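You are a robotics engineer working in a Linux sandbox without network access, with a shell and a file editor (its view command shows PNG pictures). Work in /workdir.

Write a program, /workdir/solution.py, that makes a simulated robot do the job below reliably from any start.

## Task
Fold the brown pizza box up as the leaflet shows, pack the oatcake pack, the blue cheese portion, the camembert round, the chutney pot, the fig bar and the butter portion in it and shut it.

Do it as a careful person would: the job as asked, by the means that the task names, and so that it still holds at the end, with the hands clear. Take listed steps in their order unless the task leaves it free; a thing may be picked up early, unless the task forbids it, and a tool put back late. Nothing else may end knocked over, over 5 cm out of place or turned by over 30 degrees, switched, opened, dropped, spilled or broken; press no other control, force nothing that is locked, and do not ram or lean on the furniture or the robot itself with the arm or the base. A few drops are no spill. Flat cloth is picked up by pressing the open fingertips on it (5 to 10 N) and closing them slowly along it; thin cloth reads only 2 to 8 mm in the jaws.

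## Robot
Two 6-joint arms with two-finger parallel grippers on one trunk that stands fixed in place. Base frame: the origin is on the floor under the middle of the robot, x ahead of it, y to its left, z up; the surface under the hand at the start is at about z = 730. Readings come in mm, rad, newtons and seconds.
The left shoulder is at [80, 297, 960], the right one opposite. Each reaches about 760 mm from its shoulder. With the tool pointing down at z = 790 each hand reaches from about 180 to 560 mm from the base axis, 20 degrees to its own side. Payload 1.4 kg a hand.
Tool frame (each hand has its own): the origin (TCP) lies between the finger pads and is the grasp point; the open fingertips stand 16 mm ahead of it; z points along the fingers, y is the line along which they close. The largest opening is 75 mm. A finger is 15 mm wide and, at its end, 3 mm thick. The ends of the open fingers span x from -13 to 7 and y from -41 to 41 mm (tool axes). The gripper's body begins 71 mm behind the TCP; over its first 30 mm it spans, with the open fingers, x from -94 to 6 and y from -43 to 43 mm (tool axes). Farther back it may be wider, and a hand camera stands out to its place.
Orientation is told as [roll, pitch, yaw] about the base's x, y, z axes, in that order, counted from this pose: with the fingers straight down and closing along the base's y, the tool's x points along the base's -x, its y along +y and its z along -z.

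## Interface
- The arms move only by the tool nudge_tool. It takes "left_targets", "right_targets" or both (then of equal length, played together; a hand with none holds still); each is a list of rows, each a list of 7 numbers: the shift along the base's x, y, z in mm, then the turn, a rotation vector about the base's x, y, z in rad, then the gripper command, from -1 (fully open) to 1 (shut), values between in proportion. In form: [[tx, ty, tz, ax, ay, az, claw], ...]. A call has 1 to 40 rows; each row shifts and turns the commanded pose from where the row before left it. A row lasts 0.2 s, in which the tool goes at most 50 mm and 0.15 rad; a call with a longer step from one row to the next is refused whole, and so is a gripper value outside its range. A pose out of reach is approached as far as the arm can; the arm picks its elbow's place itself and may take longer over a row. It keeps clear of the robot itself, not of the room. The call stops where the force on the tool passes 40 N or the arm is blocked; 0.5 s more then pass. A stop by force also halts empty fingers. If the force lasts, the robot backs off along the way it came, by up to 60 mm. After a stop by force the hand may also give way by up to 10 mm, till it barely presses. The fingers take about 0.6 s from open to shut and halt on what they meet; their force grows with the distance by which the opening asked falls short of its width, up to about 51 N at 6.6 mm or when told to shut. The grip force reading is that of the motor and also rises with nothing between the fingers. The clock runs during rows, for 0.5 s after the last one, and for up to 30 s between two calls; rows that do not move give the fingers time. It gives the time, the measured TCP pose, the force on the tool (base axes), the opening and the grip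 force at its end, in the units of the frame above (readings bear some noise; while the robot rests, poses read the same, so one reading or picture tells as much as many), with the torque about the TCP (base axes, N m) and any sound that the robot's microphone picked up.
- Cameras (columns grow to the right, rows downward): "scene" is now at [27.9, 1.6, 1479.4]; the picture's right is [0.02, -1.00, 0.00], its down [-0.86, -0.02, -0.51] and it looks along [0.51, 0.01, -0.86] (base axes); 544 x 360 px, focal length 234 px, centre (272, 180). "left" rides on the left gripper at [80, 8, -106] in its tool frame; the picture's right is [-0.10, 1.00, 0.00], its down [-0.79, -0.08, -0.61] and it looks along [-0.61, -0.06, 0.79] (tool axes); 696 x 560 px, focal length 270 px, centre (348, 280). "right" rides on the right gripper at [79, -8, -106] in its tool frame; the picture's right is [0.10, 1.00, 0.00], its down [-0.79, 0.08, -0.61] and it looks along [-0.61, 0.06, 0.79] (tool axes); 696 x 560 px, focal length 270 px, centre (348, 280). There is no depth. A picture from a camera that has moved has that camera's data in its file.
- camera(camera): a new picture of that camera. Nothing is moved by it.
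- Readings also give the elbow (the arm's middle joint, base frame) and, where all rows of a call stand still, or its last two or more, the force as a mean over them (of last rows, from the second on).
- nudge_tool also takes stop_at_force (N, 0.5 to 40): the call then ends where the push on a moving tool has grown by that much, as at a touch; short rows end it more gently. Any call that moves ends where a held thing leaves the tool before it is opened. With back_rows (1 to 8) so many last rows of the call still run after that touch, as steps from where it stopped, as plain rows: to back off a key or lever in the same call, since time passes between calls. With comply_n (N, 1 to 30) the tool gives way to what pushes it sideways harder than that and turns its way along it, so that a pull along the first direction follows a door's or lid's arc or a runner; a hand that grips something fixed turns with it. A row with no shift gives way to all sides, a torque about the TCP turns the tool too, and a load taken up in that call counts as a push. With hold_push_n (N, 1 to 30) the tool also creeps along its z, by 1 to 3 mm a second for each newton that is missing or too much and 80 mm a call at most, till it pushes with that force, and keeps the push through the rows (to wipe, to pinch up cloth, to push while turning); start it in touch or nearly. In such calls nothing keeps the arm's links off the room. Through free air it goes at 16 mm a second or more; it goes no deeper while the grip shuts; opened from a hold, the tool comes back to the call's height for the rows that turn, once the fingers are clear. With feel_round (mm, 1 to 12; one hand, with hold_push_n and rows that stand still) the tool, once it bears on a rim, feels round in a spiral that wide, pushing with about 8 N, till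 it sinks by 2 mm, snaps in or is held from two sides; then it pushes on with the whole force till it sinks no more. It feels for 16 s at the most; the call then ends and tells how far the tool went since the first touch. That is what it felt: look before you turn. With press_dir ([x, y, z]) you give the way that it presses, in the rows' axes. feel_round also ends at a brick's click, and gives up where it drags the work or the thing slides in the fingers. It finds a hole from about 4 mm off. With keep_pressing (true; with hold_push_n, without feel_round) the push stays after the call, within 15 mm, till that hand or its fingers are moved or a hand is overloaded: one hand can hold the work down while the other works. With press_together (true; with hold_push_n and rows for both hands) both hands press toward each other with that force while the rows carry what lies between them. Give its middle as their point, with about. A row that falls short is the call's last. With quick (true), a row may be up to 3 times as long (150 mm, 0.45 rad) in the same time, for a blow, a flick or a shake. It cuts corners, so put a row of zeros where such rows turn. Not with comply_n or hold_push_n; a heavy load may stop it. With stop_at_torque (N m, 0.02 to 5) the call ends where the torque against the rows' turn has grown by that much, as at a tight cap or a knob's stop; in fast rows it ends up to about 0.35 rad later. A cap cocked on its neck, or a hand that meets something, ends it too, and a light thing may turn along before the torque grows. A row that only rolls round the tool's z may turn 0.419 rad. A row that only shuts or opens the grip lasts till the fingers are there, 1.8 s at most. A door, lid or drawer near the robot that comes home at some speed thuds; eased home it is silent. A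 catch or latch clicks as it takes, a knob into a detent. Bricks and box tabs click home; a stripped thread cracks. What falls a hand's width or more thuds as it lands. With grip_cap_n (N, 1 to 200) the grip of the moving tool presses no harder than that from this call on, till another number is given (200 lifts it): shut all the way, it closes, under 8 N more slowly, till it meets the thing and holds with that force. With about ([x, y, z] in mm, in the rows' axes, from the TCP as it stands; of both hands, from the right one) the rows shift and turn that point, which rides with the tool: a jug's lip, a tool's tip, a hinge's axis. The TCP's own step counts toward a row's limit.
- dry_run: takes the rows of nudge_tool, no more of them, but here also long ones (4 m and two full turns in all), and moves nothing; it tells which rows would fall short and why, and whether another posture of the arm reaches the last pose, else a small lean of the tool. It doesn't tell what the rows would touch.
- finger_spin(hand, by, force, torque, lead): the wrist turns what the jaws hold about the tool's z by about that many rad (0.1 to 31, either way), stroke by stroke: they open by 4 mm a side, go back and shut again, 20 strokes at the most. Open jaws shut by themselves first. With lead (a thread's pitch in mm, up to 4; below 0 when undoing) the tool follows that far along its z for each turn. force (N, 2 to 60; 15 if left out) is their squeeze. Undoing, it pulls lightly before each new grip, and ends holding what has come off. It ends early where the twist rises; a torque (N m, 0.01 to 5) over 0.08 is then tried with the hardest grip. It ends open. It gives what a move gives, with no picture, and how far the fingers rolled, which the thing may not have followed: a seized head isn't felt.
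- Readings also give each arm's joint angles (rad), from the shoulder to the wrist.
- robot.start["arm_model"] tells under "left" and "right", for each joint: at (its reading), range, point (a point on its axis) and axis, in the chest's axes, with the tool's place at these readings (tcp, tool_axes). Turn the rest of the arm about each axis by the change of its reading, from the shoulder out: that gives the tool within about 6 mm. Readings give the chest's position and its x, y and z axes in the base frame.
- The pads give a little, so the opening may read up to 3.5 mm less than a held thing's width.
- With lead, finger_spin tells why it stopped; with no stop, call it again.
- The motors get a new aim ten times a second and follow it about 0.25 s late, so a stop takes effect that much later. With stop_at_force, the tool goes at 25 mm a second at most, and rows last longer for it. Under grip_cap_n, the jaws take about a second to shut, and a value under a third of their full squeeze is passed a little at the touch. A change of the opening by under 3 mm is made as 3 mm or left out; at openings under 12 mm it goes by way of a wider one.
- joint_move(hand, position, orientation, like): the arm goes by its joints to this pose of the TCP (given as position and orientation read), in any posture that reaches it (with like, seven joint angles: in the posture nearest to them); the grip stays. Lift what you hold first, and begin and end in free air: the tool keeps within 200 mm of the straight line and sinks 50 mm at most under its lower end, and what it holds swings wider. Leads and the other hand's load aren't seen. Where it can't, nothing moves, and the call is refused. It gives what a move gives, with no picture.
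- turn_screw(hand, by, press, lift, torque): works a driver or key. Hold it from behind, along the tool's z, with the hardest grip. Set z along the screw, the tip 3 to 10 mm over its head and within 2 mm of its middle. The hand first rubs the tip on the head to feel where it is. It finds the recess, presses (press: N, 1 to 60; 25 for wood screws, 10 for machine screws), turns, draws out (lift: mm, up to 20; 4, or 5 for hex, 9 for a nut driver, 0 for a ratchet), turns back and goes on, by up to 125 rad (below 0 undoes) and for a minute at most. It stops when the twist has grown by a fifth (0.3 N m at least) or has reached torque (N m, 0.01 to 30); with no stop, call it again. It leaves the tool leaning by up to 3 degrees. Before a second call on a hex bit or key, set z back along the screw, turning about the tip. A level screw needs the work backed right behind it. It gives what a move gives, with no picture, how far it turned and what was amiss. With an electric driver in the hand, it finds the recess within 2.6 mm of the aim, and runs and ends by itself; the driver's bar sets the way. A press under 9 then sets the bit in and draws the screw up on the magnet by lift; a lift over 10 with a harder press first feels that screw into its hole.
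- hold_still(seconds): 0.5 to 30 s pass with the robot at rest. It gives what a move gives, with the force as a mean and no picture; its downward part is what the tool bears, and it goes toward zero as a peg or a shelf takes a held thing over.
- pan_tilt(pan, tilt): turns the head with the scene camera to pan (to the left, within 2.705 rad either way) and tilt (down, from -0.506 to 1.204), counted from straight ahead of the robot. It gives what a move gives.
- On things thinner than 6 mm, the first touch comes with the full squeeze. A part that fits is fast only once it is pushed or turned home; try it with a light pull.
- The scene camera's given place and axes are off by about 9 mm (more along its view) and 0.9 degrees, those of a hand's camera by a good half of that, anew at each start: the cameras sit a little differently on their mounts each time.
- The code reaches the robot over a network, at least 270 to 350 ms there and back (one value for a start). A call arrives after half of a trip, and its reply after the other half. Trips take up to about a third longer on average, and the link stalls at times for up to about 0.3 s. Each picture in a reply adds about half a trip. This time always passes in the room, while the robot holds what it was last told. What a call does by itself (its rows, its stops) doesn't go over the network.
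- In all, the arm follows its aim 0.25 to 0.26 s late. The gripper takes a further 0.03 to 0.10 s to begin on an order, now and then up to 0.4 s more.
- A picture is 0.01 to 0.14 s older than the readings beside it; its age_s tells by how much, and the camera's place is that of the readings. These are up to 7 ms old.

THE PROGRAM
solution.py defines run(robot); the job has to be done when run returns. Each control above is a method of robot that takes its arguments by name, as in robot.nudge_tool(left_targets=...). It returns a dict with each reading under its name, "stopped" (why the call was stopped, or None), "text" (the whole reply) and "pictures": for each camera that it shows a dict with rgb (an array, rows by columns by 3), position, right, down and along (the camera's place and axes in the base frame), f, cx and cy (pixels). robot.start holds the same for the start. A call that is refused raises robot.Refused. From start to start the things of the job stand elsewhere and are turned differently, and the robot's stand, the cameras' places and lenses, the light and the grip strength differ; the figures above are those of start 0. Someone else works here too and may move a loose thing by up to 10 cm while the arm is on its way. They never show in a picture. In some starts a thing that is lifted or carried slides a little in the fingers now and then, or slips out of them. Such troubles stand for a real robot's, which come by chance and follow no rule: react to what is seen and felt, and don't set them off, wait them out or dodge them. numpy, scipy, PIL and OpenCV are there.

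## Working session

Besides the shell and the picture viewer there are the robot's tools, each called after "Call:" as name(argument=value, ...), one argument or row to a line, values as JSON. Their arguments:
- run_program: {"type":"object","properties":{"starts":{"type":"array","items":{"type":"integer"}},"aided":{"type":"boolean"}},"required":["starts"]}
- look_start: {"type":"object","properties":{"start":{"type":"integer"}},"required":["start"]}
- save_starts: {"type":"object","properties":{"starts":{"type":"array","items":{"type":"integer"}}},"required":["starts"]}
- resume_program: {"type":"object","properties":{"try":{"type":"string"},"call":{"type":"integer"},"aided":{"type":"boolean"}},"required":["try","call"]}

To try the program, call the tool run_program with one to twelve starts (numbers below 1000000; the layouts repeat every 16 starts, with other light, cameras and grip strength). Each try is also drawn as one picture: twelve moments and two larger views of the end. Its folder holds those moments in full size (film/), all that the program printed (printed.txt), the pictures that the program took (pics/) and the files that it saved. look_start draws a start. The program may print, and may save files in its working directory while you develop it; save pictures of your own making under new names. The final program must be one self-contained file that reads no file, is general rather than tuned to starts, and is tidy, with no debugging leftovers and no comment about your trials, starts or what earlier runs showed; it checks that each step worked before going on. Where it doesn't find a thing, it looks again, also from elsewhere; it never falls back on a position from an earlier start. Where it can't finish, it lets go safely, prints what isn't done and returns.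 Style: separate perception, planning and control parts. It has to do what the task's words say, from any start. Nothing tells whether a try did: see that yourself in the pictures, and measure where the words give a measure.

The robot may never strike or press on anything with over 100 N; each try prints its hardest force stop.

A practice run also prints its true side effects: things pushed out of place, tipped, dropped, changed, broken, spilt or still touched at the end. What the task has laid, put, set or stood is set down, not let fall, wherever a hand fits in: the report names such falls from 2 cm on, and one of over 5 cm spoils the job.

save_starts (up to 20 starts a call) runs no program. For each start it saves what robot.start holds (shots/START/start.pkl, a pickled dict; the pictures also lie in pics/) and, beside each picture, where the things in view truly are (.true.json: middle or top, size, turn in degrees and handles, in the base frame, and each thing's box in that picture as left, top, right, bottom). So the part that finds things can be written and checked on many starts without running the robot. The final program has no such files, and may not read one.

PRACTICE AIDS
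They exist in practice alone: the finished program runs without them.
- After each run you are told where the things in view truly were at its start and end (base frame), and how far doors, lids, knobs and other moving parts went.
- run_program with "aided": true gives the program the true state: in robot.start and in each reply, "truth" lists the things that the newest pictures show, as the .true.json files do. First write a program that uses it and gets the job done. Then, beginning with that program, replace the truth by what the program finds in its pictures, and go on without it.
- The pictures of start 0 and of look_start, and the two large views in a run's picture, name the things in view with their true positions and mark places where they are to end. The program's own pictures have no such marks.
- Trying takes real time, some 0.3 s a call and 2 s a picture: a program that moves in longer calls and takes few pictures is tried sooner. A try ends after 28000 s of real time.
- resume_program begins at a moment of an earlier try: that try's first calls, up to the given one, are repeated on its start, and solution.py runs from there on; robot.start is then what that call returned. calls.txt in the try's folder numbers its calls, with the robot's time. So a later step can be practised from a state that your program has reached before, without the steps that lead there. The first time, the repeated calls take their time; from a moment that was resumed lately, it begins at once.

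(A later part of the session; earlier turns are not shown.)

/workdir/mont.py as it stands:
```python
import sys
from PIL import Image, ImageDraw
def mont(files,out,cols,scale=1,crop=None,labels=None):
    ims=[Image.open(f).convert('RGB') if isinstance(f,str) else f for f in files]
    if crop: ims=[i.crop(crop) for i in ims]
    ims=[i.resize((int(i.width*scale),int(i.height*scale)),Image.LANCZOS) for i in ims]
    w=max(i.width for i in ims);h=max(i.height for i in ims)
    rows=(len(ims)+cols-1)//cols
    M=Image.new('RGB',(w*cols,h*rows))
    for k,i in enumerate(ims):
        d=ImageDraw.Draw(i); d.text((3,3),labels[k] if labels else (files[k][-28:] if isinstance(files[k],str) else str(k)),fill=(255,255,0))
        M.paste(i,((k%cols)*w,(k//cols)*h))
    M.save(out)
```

Call:
run_program(
  starts=[0],
  aided=true,
)

```text
start 0: the program ran to its end; ended at 31 s after 20 calls; force stops 0; side effects: none; picture: runs/002_start0/film.png
truly, at the start (base frame, mm): brown pizza box middle [495.0, -238.0, 731.0], turned 177.0 degrees; oatcake pack middle [366.0, 187.0, 743.0], turned -81.0 degrees; brown pizza box inside top [495.0, -240.0, 733.0], turned 177.0 degrees; blue cheese portion middle [378.0, 112.0, 742.0], turned -81.0 degrees; camembert round middle [450.0, 201.0, 743.0], turned -81.0 degrees; chutney pot middle [462.0, 127.0, 743.0], turned -81.0 degrees; fig bar middle [534.0, 216.0, 742.0], turned -81.0 degrees; butter portion middle [546.0, 141.0, 742.0], turned -81.0 degrees; brown pizza box right front ear middle [382.0, -108.0, 731.0], turned to -0.0 degrees (shut 90.0, open 0.0); steel tray middle [456.0, 164.0, 736.0], turned -81.0 degrees; brown pizza box right side middle [376.0, -233.0, 731.0], turned to 0.0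 degrees (shut 90.0, open 0.0); brown pizza box front wall middle [501.0, -114.0, 731.0], turned to -0.0 degrees (shut 90.0, open 0.0); brown pizza box wall top middle [502.0, -87.0, 731.0], turned to -0.0 degrees (shut 90.0, open 0.0); brown pizza box inner wall middle [503.0, -59.0, 731.0], turned to 0.0 degrees (shut 90.0, open 0.0); brown pizza box right back ear middle [371.0, -356.0, 731.0], turned to 0.0 degrees (shut 90.0, open 0.0); brown pizza box left front ear middle [619.0, -119.0, 731.0], turned to -0.0 degrees (shut 90.0, open 0.0)
truly, at the end (base frame, mm): brown pizza box middle [495.0, -238.0, 731.0], turned 177.0 degrees; oatcake pack middle [366.0, 187.0, 743.0], turned -81.0 degrees; brown pizza box inside top [495.0, -240.0, 733.0], turned 177.0 degrees; blue cheese portion middle [378.0, 112.0, 742.0], turned -81.0 degrees; camembert round middle [450.0, 201.0, 743.0], turned -81.0 degrees; chutney pot middle [462.0, 127.0, 743.0], turned -81.0 degrees; fig bar middle [534.0, 216.0, 742.0], turned -81.0 degrees; butter portion middle [546.0, 141.0, 742.0], turned -81.0 degrees; brown pizza box right lid wing middle [375.0, -478.0, 731.0], turned to 0.0 degrees (shut 90.0, open 0.0); steel tray middle [456.0, 164.0, 736.0], turned -81.0 degrees; brown pizza box right back ear middle [371.0, -356.0, 731.0], turned to 0.0 degrees (shut 90.0, open 0.0); brown pizza box lid middle [484.0, -480.0, 731.0], turned to 0.0 degrees (shut 90.0, open 0.0); brown pizza box lid flap middle [479.0, -594.0, 731.0], turned to 0.0 degrees (shut 90.0, open 0.0); brown pizza box back wall middle [489.0, -362.0, 731.0], turned to -0.0 degrees (shut 90.0, open 0.0); brown pizza box right side middle [376.0, -233.0, 731.0], turned to 0.0 degrees (shut 90.0, open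 0.0); red napkin middle [715.0, 298.0, 747.0], its own corners [[694.0, 402.0, 731.0], [622.0, 285.0, 735.0], [706.0, 154.0, 756.0], [817.0, 354.0, 731.0]], 35% lying open
truly, parts that move: brown pizza box right front ear turns from 90 (shut) to 0 (open) degrees: -0 at the start, -0 to -0 on the way, -0 at the end; brown pizza box right side turns from 90 (shut) to 0 (open) degrees: 0 at the start, 0 to 0 on the way, 0 at the end; brown pizza box front wall turns from 90 (shut) to 0 (open) degrees: -0 at the start, -0 to -0 on the way, -0 at the end; brown pizza box wall top turns from 90 (shut) to 0 (open) degrees: -0 at the start, -0 to -0 on the way, -0 at the end; brown pizza box inner wall turns from 90 (shut) to 0 (open) degrees: 0 at the start, 0 to 0 on the way, 0 at the end; brown pizza box right back ear turns from 90 (shut) to 0 (open) degrees: 0 at the start, 0 to 0 on the way, 0 at the end; brown pizza box left front ear turns from 90 (shut) to 0 (open) degrees: -0 at the start, -0 to -0 on the way, -0 at the end; brown pizza box back wall turns from 90 (shut) to 0 (open) degrees: -0 at the start, -0 to -0 on the way, -0 at the end
izza box inside", "top": [495.0, -240.0, 733.0], "size": [161.0, 161.0], "yaw": 177.0}, {"name": "blue cheese portion", "centre": [378.0, 112.0, 742.0], "size": [40.0, 52.0, 17.0], "yaw": -81.0, "tilt": 0, "foot_top_z": [734.0, 751.0]}, {"name": "camembert round", "centre": [450.0, 201.0, 743.0], "size": [44.0, 44.0, 18.0], "yaw": -81.0, "tilt": 0, "foot_top_z": [734.0, 752.0]}, {"name": "chutney pot", "centre": [462.0, 127.0, 743.0], "size": [42.0, 42.0, 18.0], "yaw": -81.0, "tilt": 0, "foot_top_z": [734.0, 752.0]}, {"name": "fig bar", "centre": [534.0, 216.0, 742.0], "size": [30.0, 55.0, 17.0], "yaw": -81.0, "tilt": 0, "foot_top_z":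 [734.0, 751.0]}, {"name": "butter portion", "centre": [546.0, 141.0, 742.0], "size": [34.0, 42.0, 16.0], "yaw": -81.0, "tilt": 0, "foot_top_z": [734.0, 750.0]}, {"name": "brown pizza box right lid wing", "centre": [375.0, -478.0, 731.0], "handles": [[361.0, -489.0, 731.0]], "moves": "turns", "axis": [0.05, 1.0, 0.0], "pivot": [394.0, -476.0, 731.0], "now": 0.0, "shut_open": [90.0, 0.0]}, {"name": "steel tray", "centre": [456.0, 164.0, 736.0], "size": [160.0, 270.0, 12.0], "yaw": -81.0, "tilt": 0, "foot_top_z": [730.0, 742.0]}, {"name": "brown pizza box right back ear", "centre": [371.0, -356.0, 731.0], "handles": [[374.0, -377.0, 731.0]], "moves": "turns", "axis": [-1.0, 0.05, 0.0], "pivot": [372.0, -328.0, 731.0], "now": 0.0, "shut_open": [90.0, 0.0]}, {"name": "brown pizza box lid", "centre": [484.0, -480.0, 731.0], "moves": "turns", "axis": [-1.0, 0.05, 0.0], "pivot": [488.0, -386.0, 731.0], "now": 0.0, "shut_open": [90.0, 0.0]}, {"name": "brown pizza box lid flap", "centre": [479.0, -594.0, 731.0], "handles": [[478.0, -607.0, 731.0]], "moves": "turns", "axis": [-1.0, 0.05, 0.0], "pivot": [480.0, -574.0, 731.0], "now": 0.0, "shut_open": [90.0, 0.0]}, {"name": "brown pizza box back wall", "centre": [489.0, -362.0, 731.0], "moves": "turns", "axis": [-1.0, 0.05, 0.0], "pivot": [490.0, -337.0, 731.0], "now": -0.0, "shut_open": [90.0, 0.0]}, {"name": "brown pizza box right side", "centre": [376.0, -233.0, 731.0], "moves": "turns", "axis": [0.05, 1.0, 0.0], "pivot": [401.0, -234.0, 731.0], "now": 0.0, "shut_open": [90.0, 0.0]}, {"name": "red napkin", "centre": [715.0, 298.0, 747.0], "corners": [[621.0, 356.0, 731.0], [706.0, 154.0, 756.0], [841.0, 277.0, 732.0], [694.0, 402.0, 731.0]], "top_z": 790.0, "own_corners": [[694.0, 402.0, 731.0], [622.0, 285.0, 735.0], [706.0, 154.0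, 756.0], [817.0, 354.0, 731.0]], "lies_open": 0.35}]
```

```bash
cd /workdir; ls -R runs/002_start0 | head -80; cat runs/002_start0/calls.txt | cut -c1-250; grep -v '^\[{' runs/002_start0/printed.txt | head -80
```

```text
runs/002_start0:
calls.txt
film
film.png
pics
printed.txt
solution.py

runs/002_start0/film:
00_0s.png
01_5s.png
02_5s.png
03_10s.png
04_16s.png
05_16s.png
06_22s.png
07_22s.png
08_31s.png
09_31s.png
10_31s.png
11_31s.png

runs/002_start0/pics:
000_left.json
000_left.png
000_right.json
000_right.png
000_scene.json
000_scene.png
002_right.json
002_right.png
005_right.json
005_right.png
007_right.json
007_right.png
010_right.json
010_right.png
012_right.json
012_right.png
015_right.json
015_right.png
017_right.json
017_right.png
020_right.json
020_right.png
022_right.json
022_right.png
025_scene.json
025_scene.png
1 2.4 s nudge_tool
2 2.8 s camera
3 5.1 s nudge_tool
4 5.5 s camera
5 7.7 s nudge_tool
6 8.1 s camera
7 10.4 s nudge_tool
8 10.8 s camera
9 12.9 s nudge_tool
10 13.2 s camera
11 16.1 s nudge_tool
12 16.5 s camera
13 18.8 s nudge_tool
14 19.4 s camera
15 22.4 s nudge_tool
16 22.8 s camera
17 26.2 s nudge_tool
18 26.6 s camera
19 30.6 s nudge_tool
20 31.1 s camera
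right [ 450. -200.  960.] [0, -0.9, 0]
time_s: 2.4
left_position: [393.4, 248.2, 942.4]
left_orientation: [-0.01, 0.002, -0.004]
left_ft_force: [0.1, -0.2, -0.1]
left_moment: [0.01, -0.01, 0.02]
left_gripper_width: 74.9
left_gripper_force: 0.1
left_joint angles: [0.133, 0.426, 0.0, 1.456, 1.26, 1.56, 0.129]
left_elbow: [187.8, 283.1, 1200.0]
right_position: [443.9, -199.0, 950.2]
right_orientation: [0.0, -0.836, 0.0]
right_ft_force: [4.3, 2.6, 1.3]
right_moment: [0.04, 0.1, 0.0]
right_gripper_width: 74.9
right_gripper_force: 0.0
right_joint angles: [0.335, -0.023, 0.0, 2.15, 0.206, 1.819, 0.23]
right_elbow: [72.9, -295.1, 1223.9]
right joints allow a turn about the tool's z of: [1.92, -2.269]
chest position: [-0.0, -0.1, 959.9]
chest axes: [[1.0, 0.0, 0.0], [0.0, 1.0, 0.0], [0.0, 0.0, 1.0]]
head pan, tilt: [0.021, 1.035]
[]
right [ 600. -130.  960.] [0, -1.0, 0]
time_s: 5.1
left_position: [393.4, 248.2, 942.4]
left_orientation: [-0.01, 0.002, -0.004]
left_ft_force: [0.5, 1.2, 0.0]
left_moment: [0.04, -0.02, 0.05]
left_gripper_width: 74.9
left_gripper_force: 0.1
left_joint angles: [0.133, 0.426, 0.0, 1.456, 1.26, 1.56, 0.129]
left_elbow: [187.8, 283.1, 1200.0]
right_position: [599.0, -130.8, 967.6]
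right_orientation: [0.03, -1.016, -0.019]
right_ft_force: [-7.0, -3.5, -0.5]
right_moment: [0.03, -0.03, 0.03]
right_gripper_width: 74.9
right_gripper_force: 0.0
right_joint angles: [0.377, 0.496, 0.0, 1.552, 0.108, 1.876, 0.215]
right_elbow: [195.0, -245.9, 1191.9]
right joints allow a turn about the tool's z of: [1.745, -2.269]
chest position: [-0.0, -0.1, 959.9]
chest axes: [[1.0, 0.0, 0.0], [0.0, 1.0, 0.0], [0.0, 0.0, 1.0]]
head pan, tilt: [0.021, 1.035]
[]
right [ 600. -260.  960.] [0, -1.0, 0]
time_s: 7.7
left_position: [393.4, 248.2, 942.4]
left_orientation: [-0.01, 0.002, -0.004]
left_ft_force: [-0.4, -0.2, 0.8]
left_moment: [0.01, -0.03, -0.02]
left_gripper_width: 74.9
left_gripper_force: 0.0
left_joint angles: [0.133, 0.426, 0.0, 1.456, 1.26, 1.56, 0.129]
left_elbow: [187.8, 283.1, 1200.0]
right_position: [600.9, -261.9, 948.0]
right_orientation: [-0.007, -0.969, -0.023]
right_ft_force: [8.4, 1.6, 0.2]
right_moment: [0.06, 0.09, -0.04]
right_gripper_width: 74.9
right_gripper_force: 0.1
right_joint angles: [0.098, 0.431, 0.0, 1.698, 0.045, 1.677, 0.068]
right_elbow: [190.1, -286.9, 1200.1]
right joints allow a turn about the tool's z of: [1.92, -2.094]
chest position: [-0.0, -0.1, 959.9]
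chest axes: [[1.0, 0.0, 0.0], [0.0, 1.0, 0.0], [0.0, 0.0, 1.0]]
head pan, tilt: [0.021, 1.035]
[]
right [ 600. -130.  880.] [0, -1.0, 0]
time_s: 10.4
left_position: [393.4, 248.2, 942.4]
left_orientation: [-0.01, 0.002, -0.004]
left_ft_force: [-0.4, 0.9, 0.5]
left_moment: [-0.02, -0.02, -0.01]
left_gripper_width: 74.9
left_gripper_force: 0.1
left_joint angles: [0.133, 0.426, 0.0, 1.456, 1.26, 1.56, 0.129]
left_elbow: [187.8, 283.1, 1200.0]
right_position: [591.2, -131.4, 876.2]
```

View /workdir/runs/002_start0/film.png

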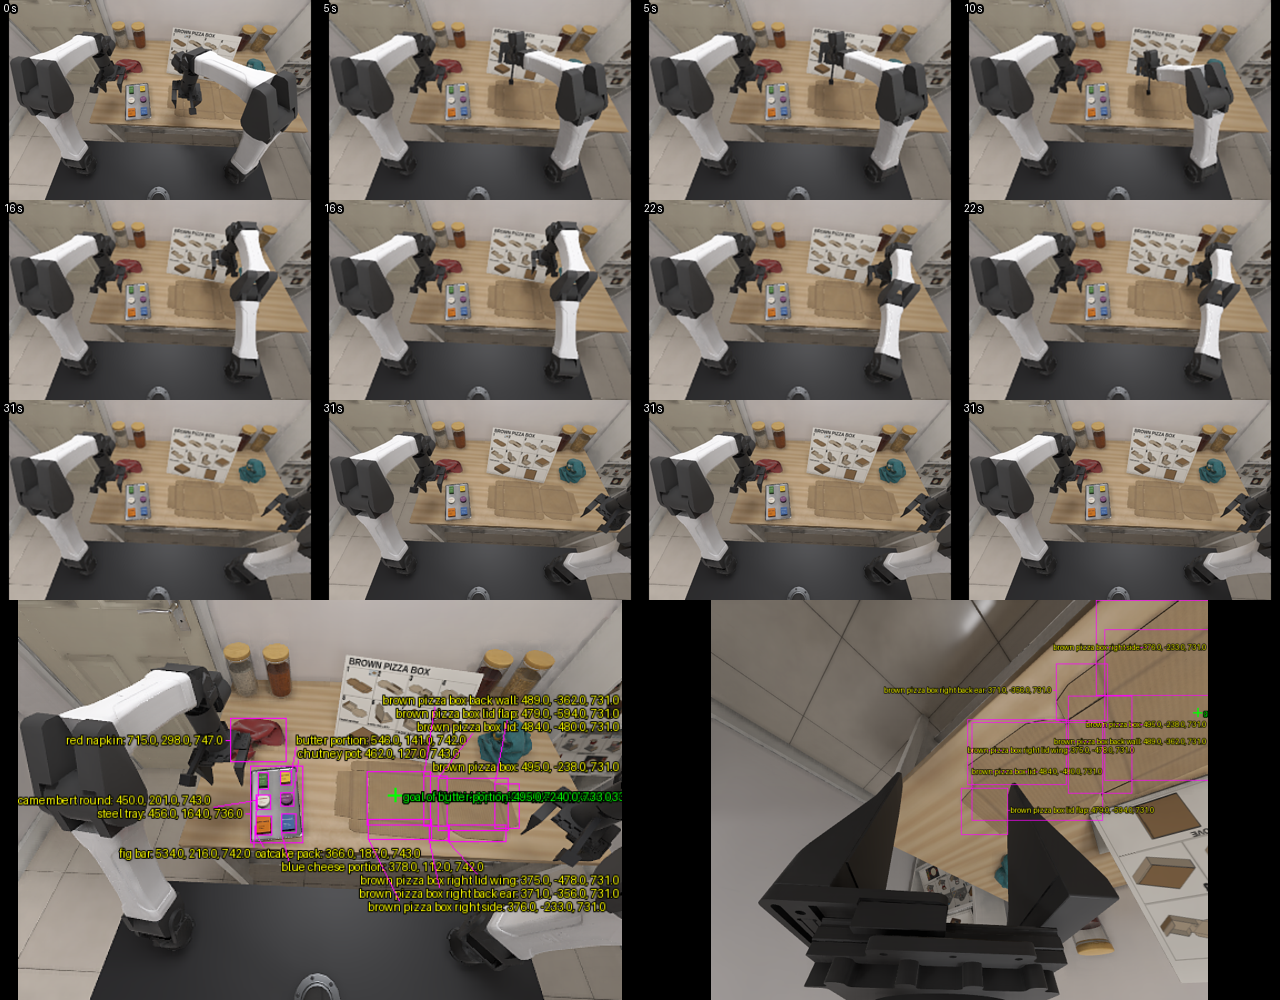

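```bash
cd /workdir; python3 -c "
from mont import *
d='runs/002_start0/pics/'
mont([Image.open(d+f'{i:03d}_right.png').rotate(180) for i in (2,5,7,10,12,15)],'v/m.png',3,1)
mont([Image.open(d+f'{i:03d}_right.png').rotate(180) for i in (17,20,22)]+[Image.open(d+'025_scene.png')],'v/m2.png',2,1.4)
"; grep -E "^right \[|right_position|right_orient|right_ft" runs/002_start0/printed.txt
```

```text
right [ 450. -200.  960.] [0, -0.9, 0]
right_position: [443.9, -199.0, 950.2]
right_orientation: [0.0, -0.836, 0.0]
right_ft_force: [4.3, 2.6, 1.3]
right [ 600. -130.  960.] [0, -1.0, 0]
right_position: [599.0, -130.8, 967.6]
right_orientation: [0.03, -1.016, -0.019]
right_ft_force: [-7.0, -3.5, -0.5]
right [ 600. -260.  960.] [0, -1.0, 0]
right_position: [600.9, -261.9, 948.0]
right_orientation: [-0.007, -0.969, -0.023]
right_ft_force: [8.4, 1.6, 0.2]
right [ 600. -130.  880.] [0, -1.0, 0]
right_position: [591.2, -131.4, 876.2]
right_orientation: [-0.021, -0.965, 0.039]
right_ft_force: [-7.8, -3.1, 0.5]
right [ 600. -260.  880.] [0, -1.0, 0]
right_position: [597.6, -262.8, 864.8]
right_orientation: [-0.008, -0.963, -0.023]
right_ft_force: [6.6, 0.0, -2.0]
right [ 520. -320.  950.] [0, 0, 0]
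right_position: [550.7, -312.1, 945.1]
right_orientation: [-0.008, -0.231, -0.007]
right_ft_force: [-8.8, 0.2, -4.4]
right [ 540. -200.  850.] [0, 0, 0]
right_position: [545.0, -191.6, 841.6]
right_orientation: [0.007, -0.119, 0.016]
right_ft_force: [-12.4, -2.5, -0.5]
right [ 540. -450.  850.] [0, 0, 0]
right_position: [556.9, -448.7, 849.6]
right_orientation: [-0.023, -0.178, -0.016]
right_ft_force: [-6.0, 2.2, 0.2]
right [ 450. -150.  800.] [0, 0, 0]
right_position: [459.2, -137.5, 788.1]
right_orientation: [0.007, -0.122, 0.025]
right_ft_force: [5.4, 3.7, -1.3]
right [ 250. -500.  950.] [0, 0, -0.8]
right_position: [260.2, -491.4, 935.6]
right_orientation: [-0.012, -0.143, -0.815]
right_ft_force: [-1.3, 0.4, -1.8]
```

View /workdir/v/m.png

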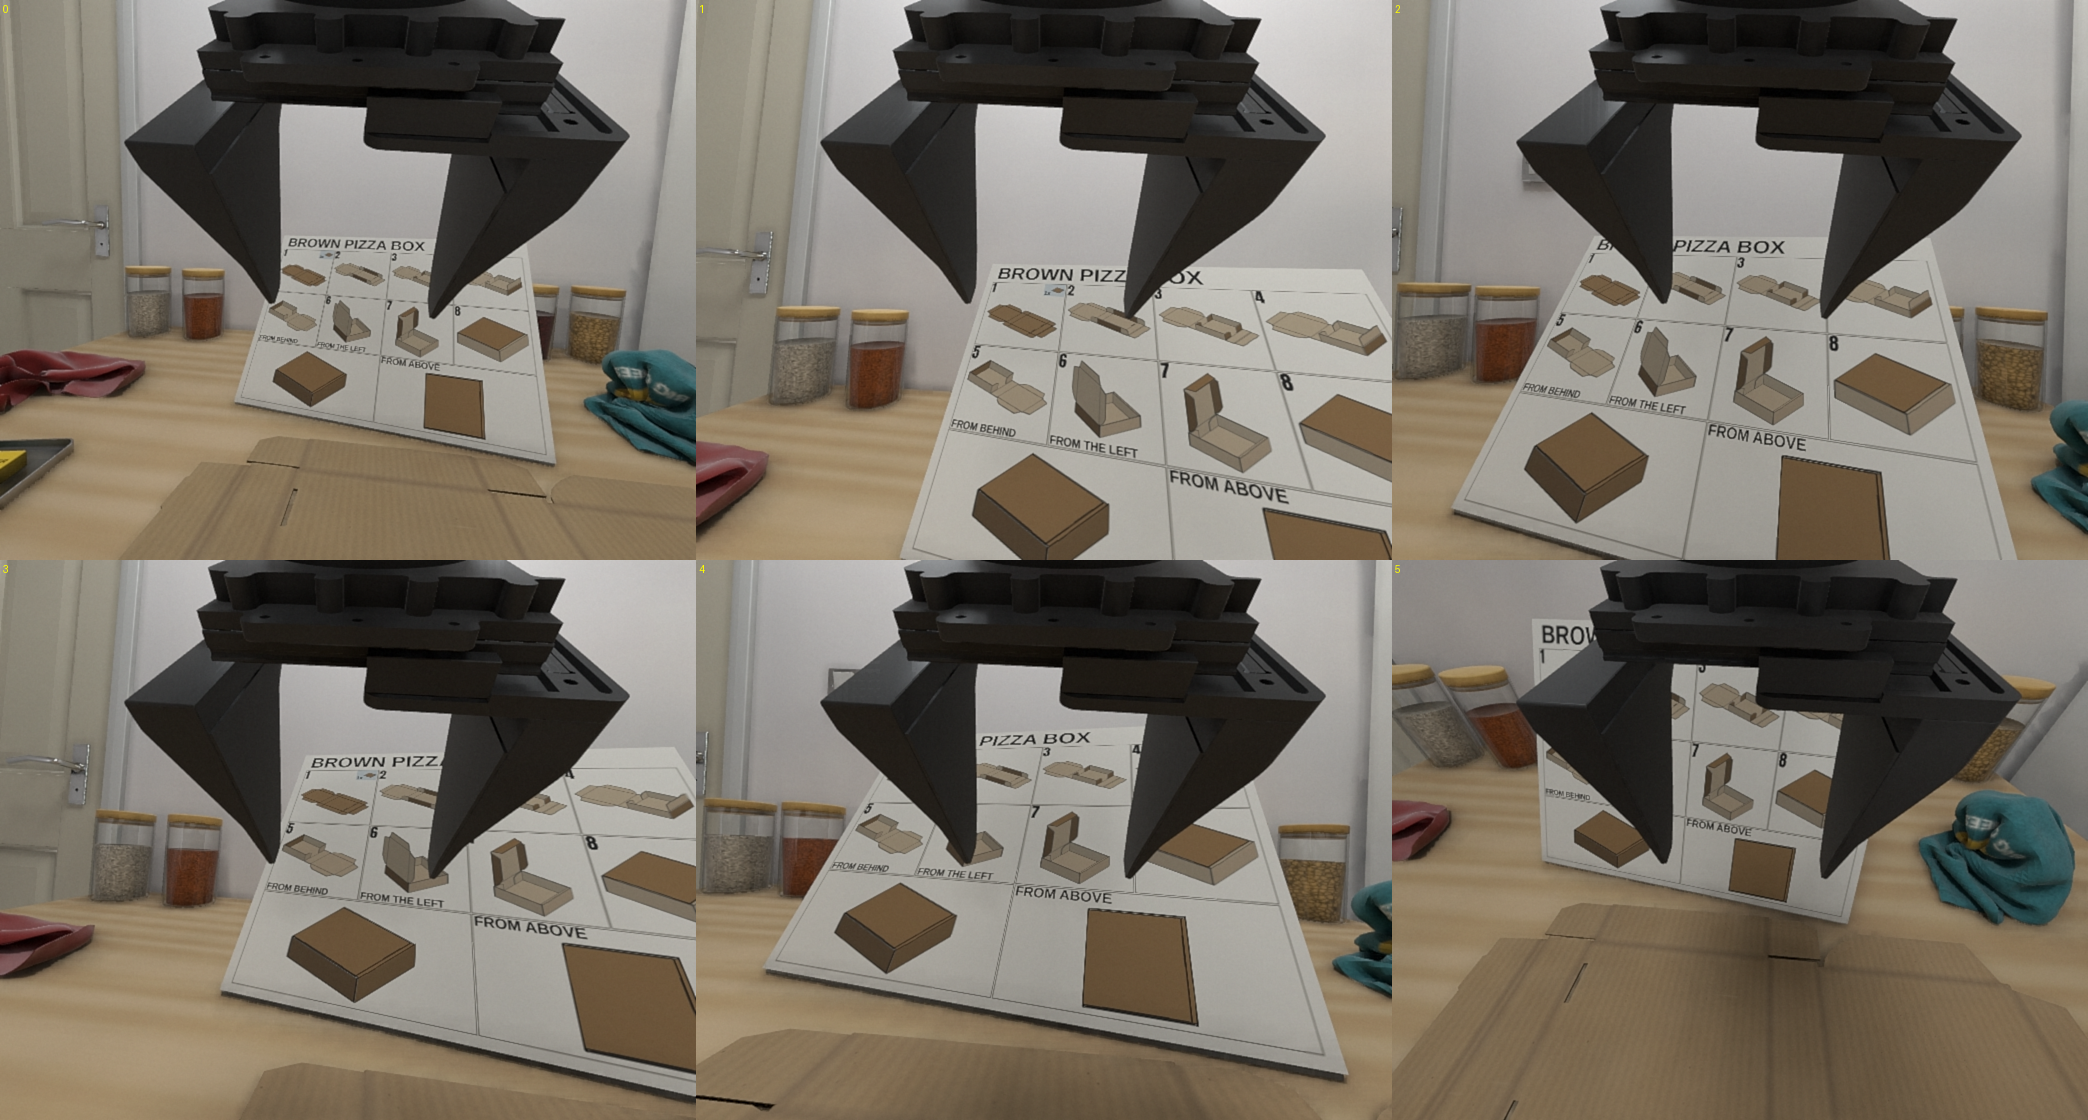

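View /workdir/v/m2.png

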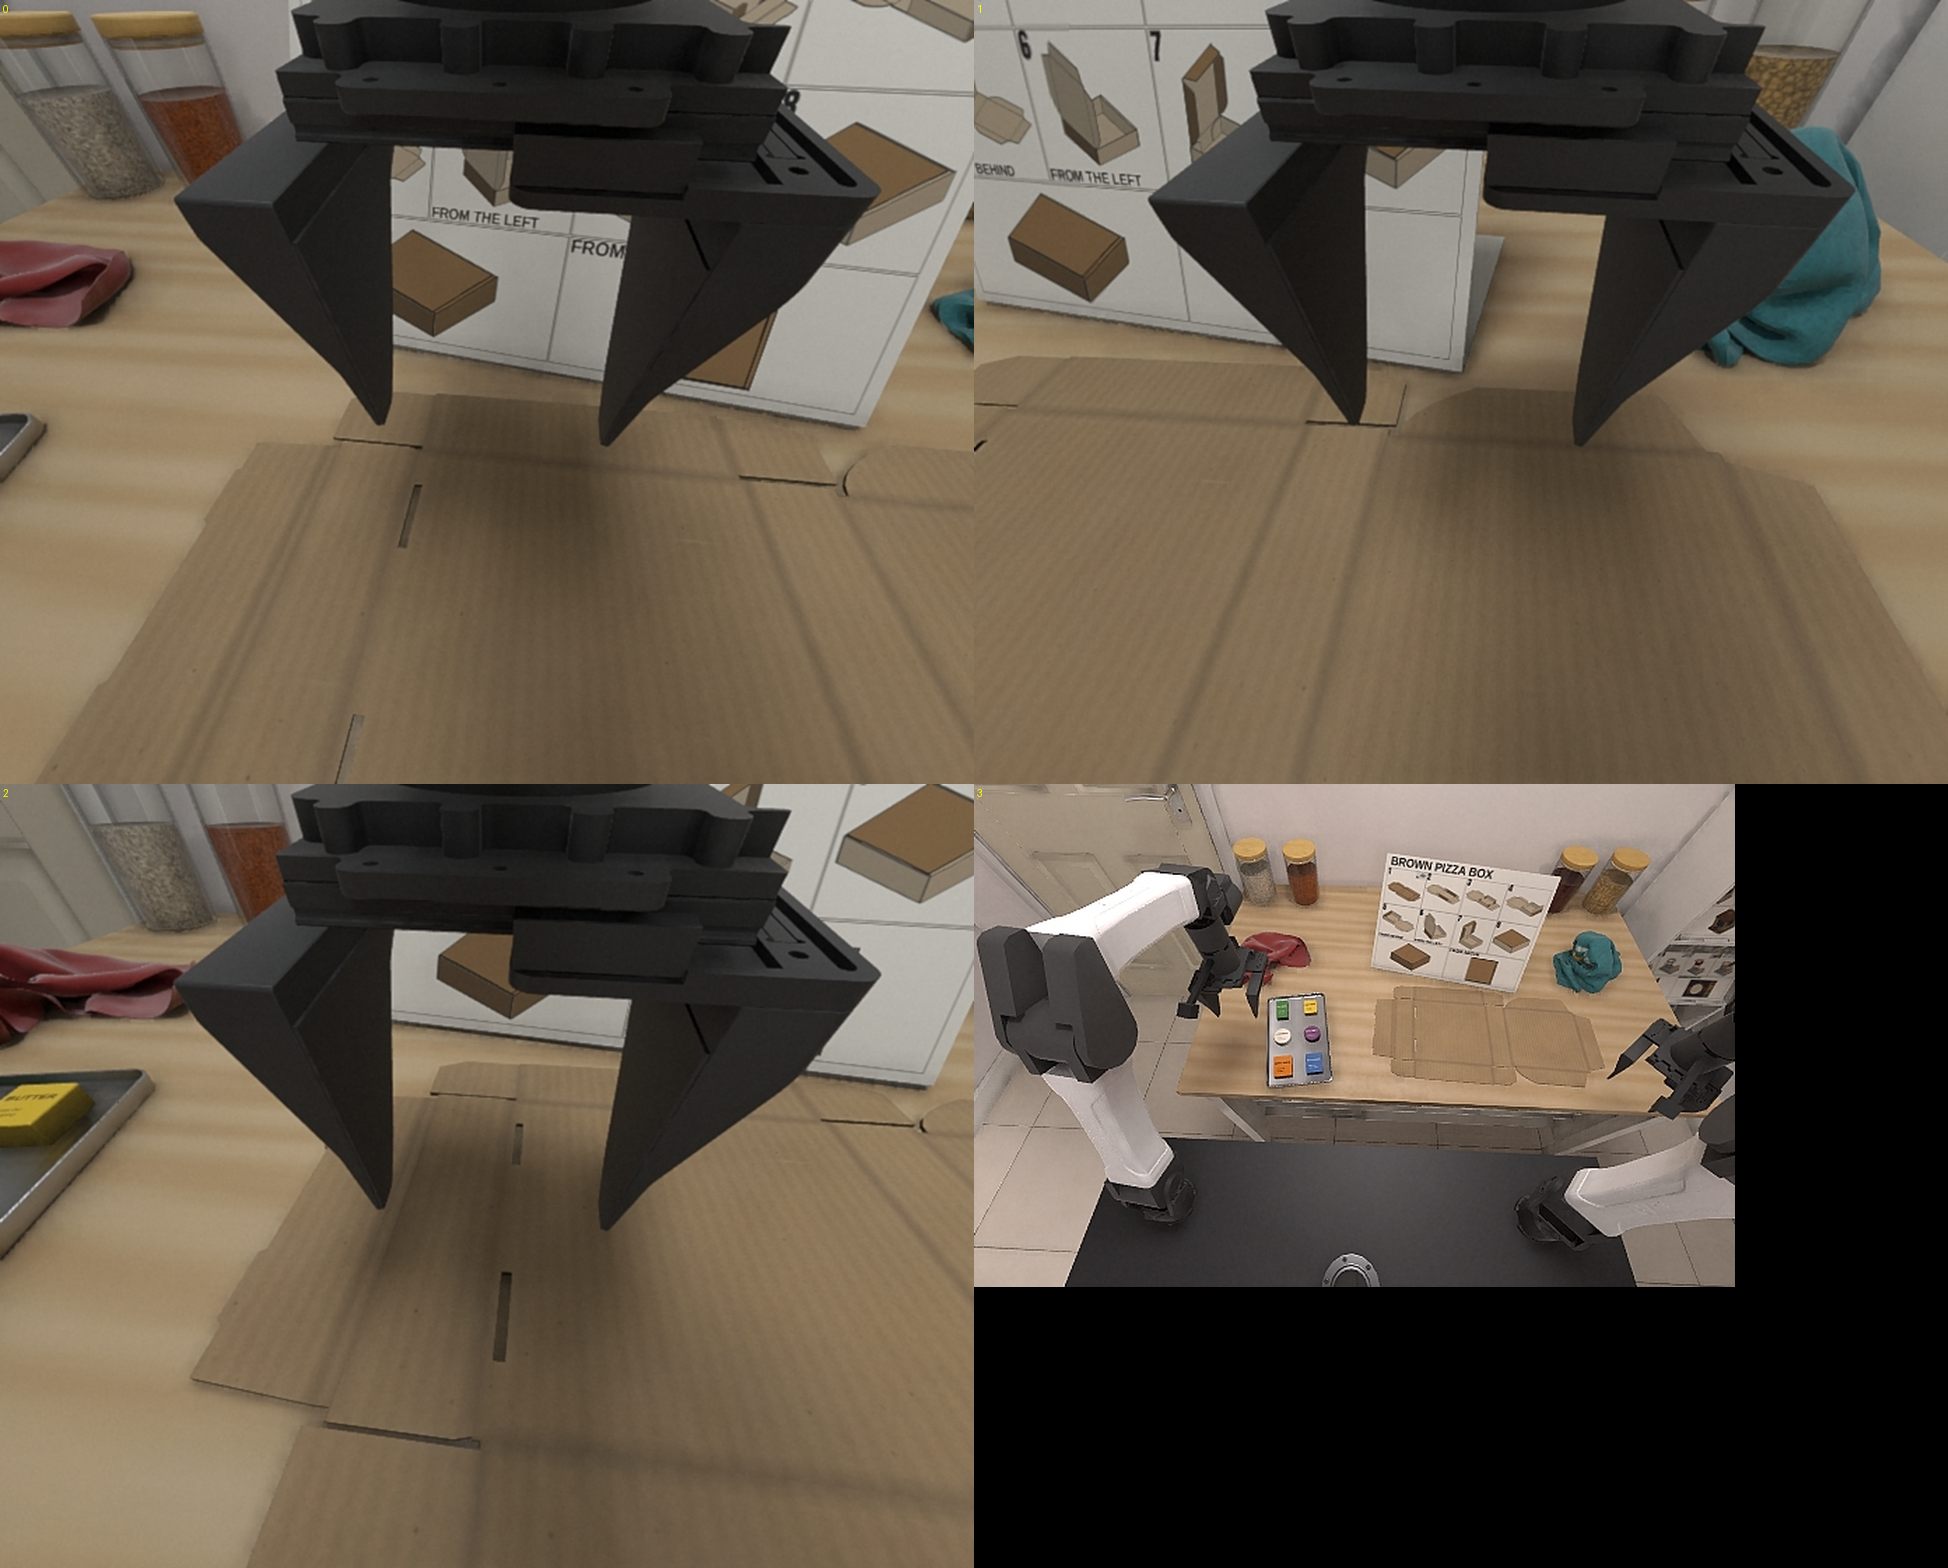

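```bash
cd /workdir; python3 -c "
from mont import *
d='runs/002_start0/pics/'
a=Image.open(d+'005_right.png').rotate(180).crop((250,260,696,500)); a.resize((a.width*4,a.height*4),Image.LANCZOS).save('v/m.png')
a=Image.open(d+'007_right.png').rotate(180).crop((120,230,600,450)); a.resize((a.width*4,a.height*4),Image.LANCZOS).save('v/m2.png')
"; grep '^\[{' runs/002_start0/printed.txt | head -1 | cut -c1-300; cat runs/002_start0/pics/017_right.json
```

```text
[{"name": "brown pizza box", "centre": [495.0, -238.0, 731.0], "size": [188.0, 198.0, 3.0], "yaw": 177.0, "tilt": 0, "foot_top_z": [730.0, 733.0]}, {"name": "oatcake pack", "centre": [366.0, 187.0, 743.0], "size": [44.0, 54.0, 18.0], "yaw": -81.0, "tilt": 0, "foot_top_z": [734.0, 752.0]}, {"name": "
{"position": [453.8, -200.7, 938.6], "right": [-0.1068, 0.9943, -0.0087], "down": [0.7022, 0.0817, 0.7073], "along": [0.7039, 0.0695, -0.7069], "f": 269.5, "cx": 348.0, "cy": 280.0, "age_s": 0.021}
```

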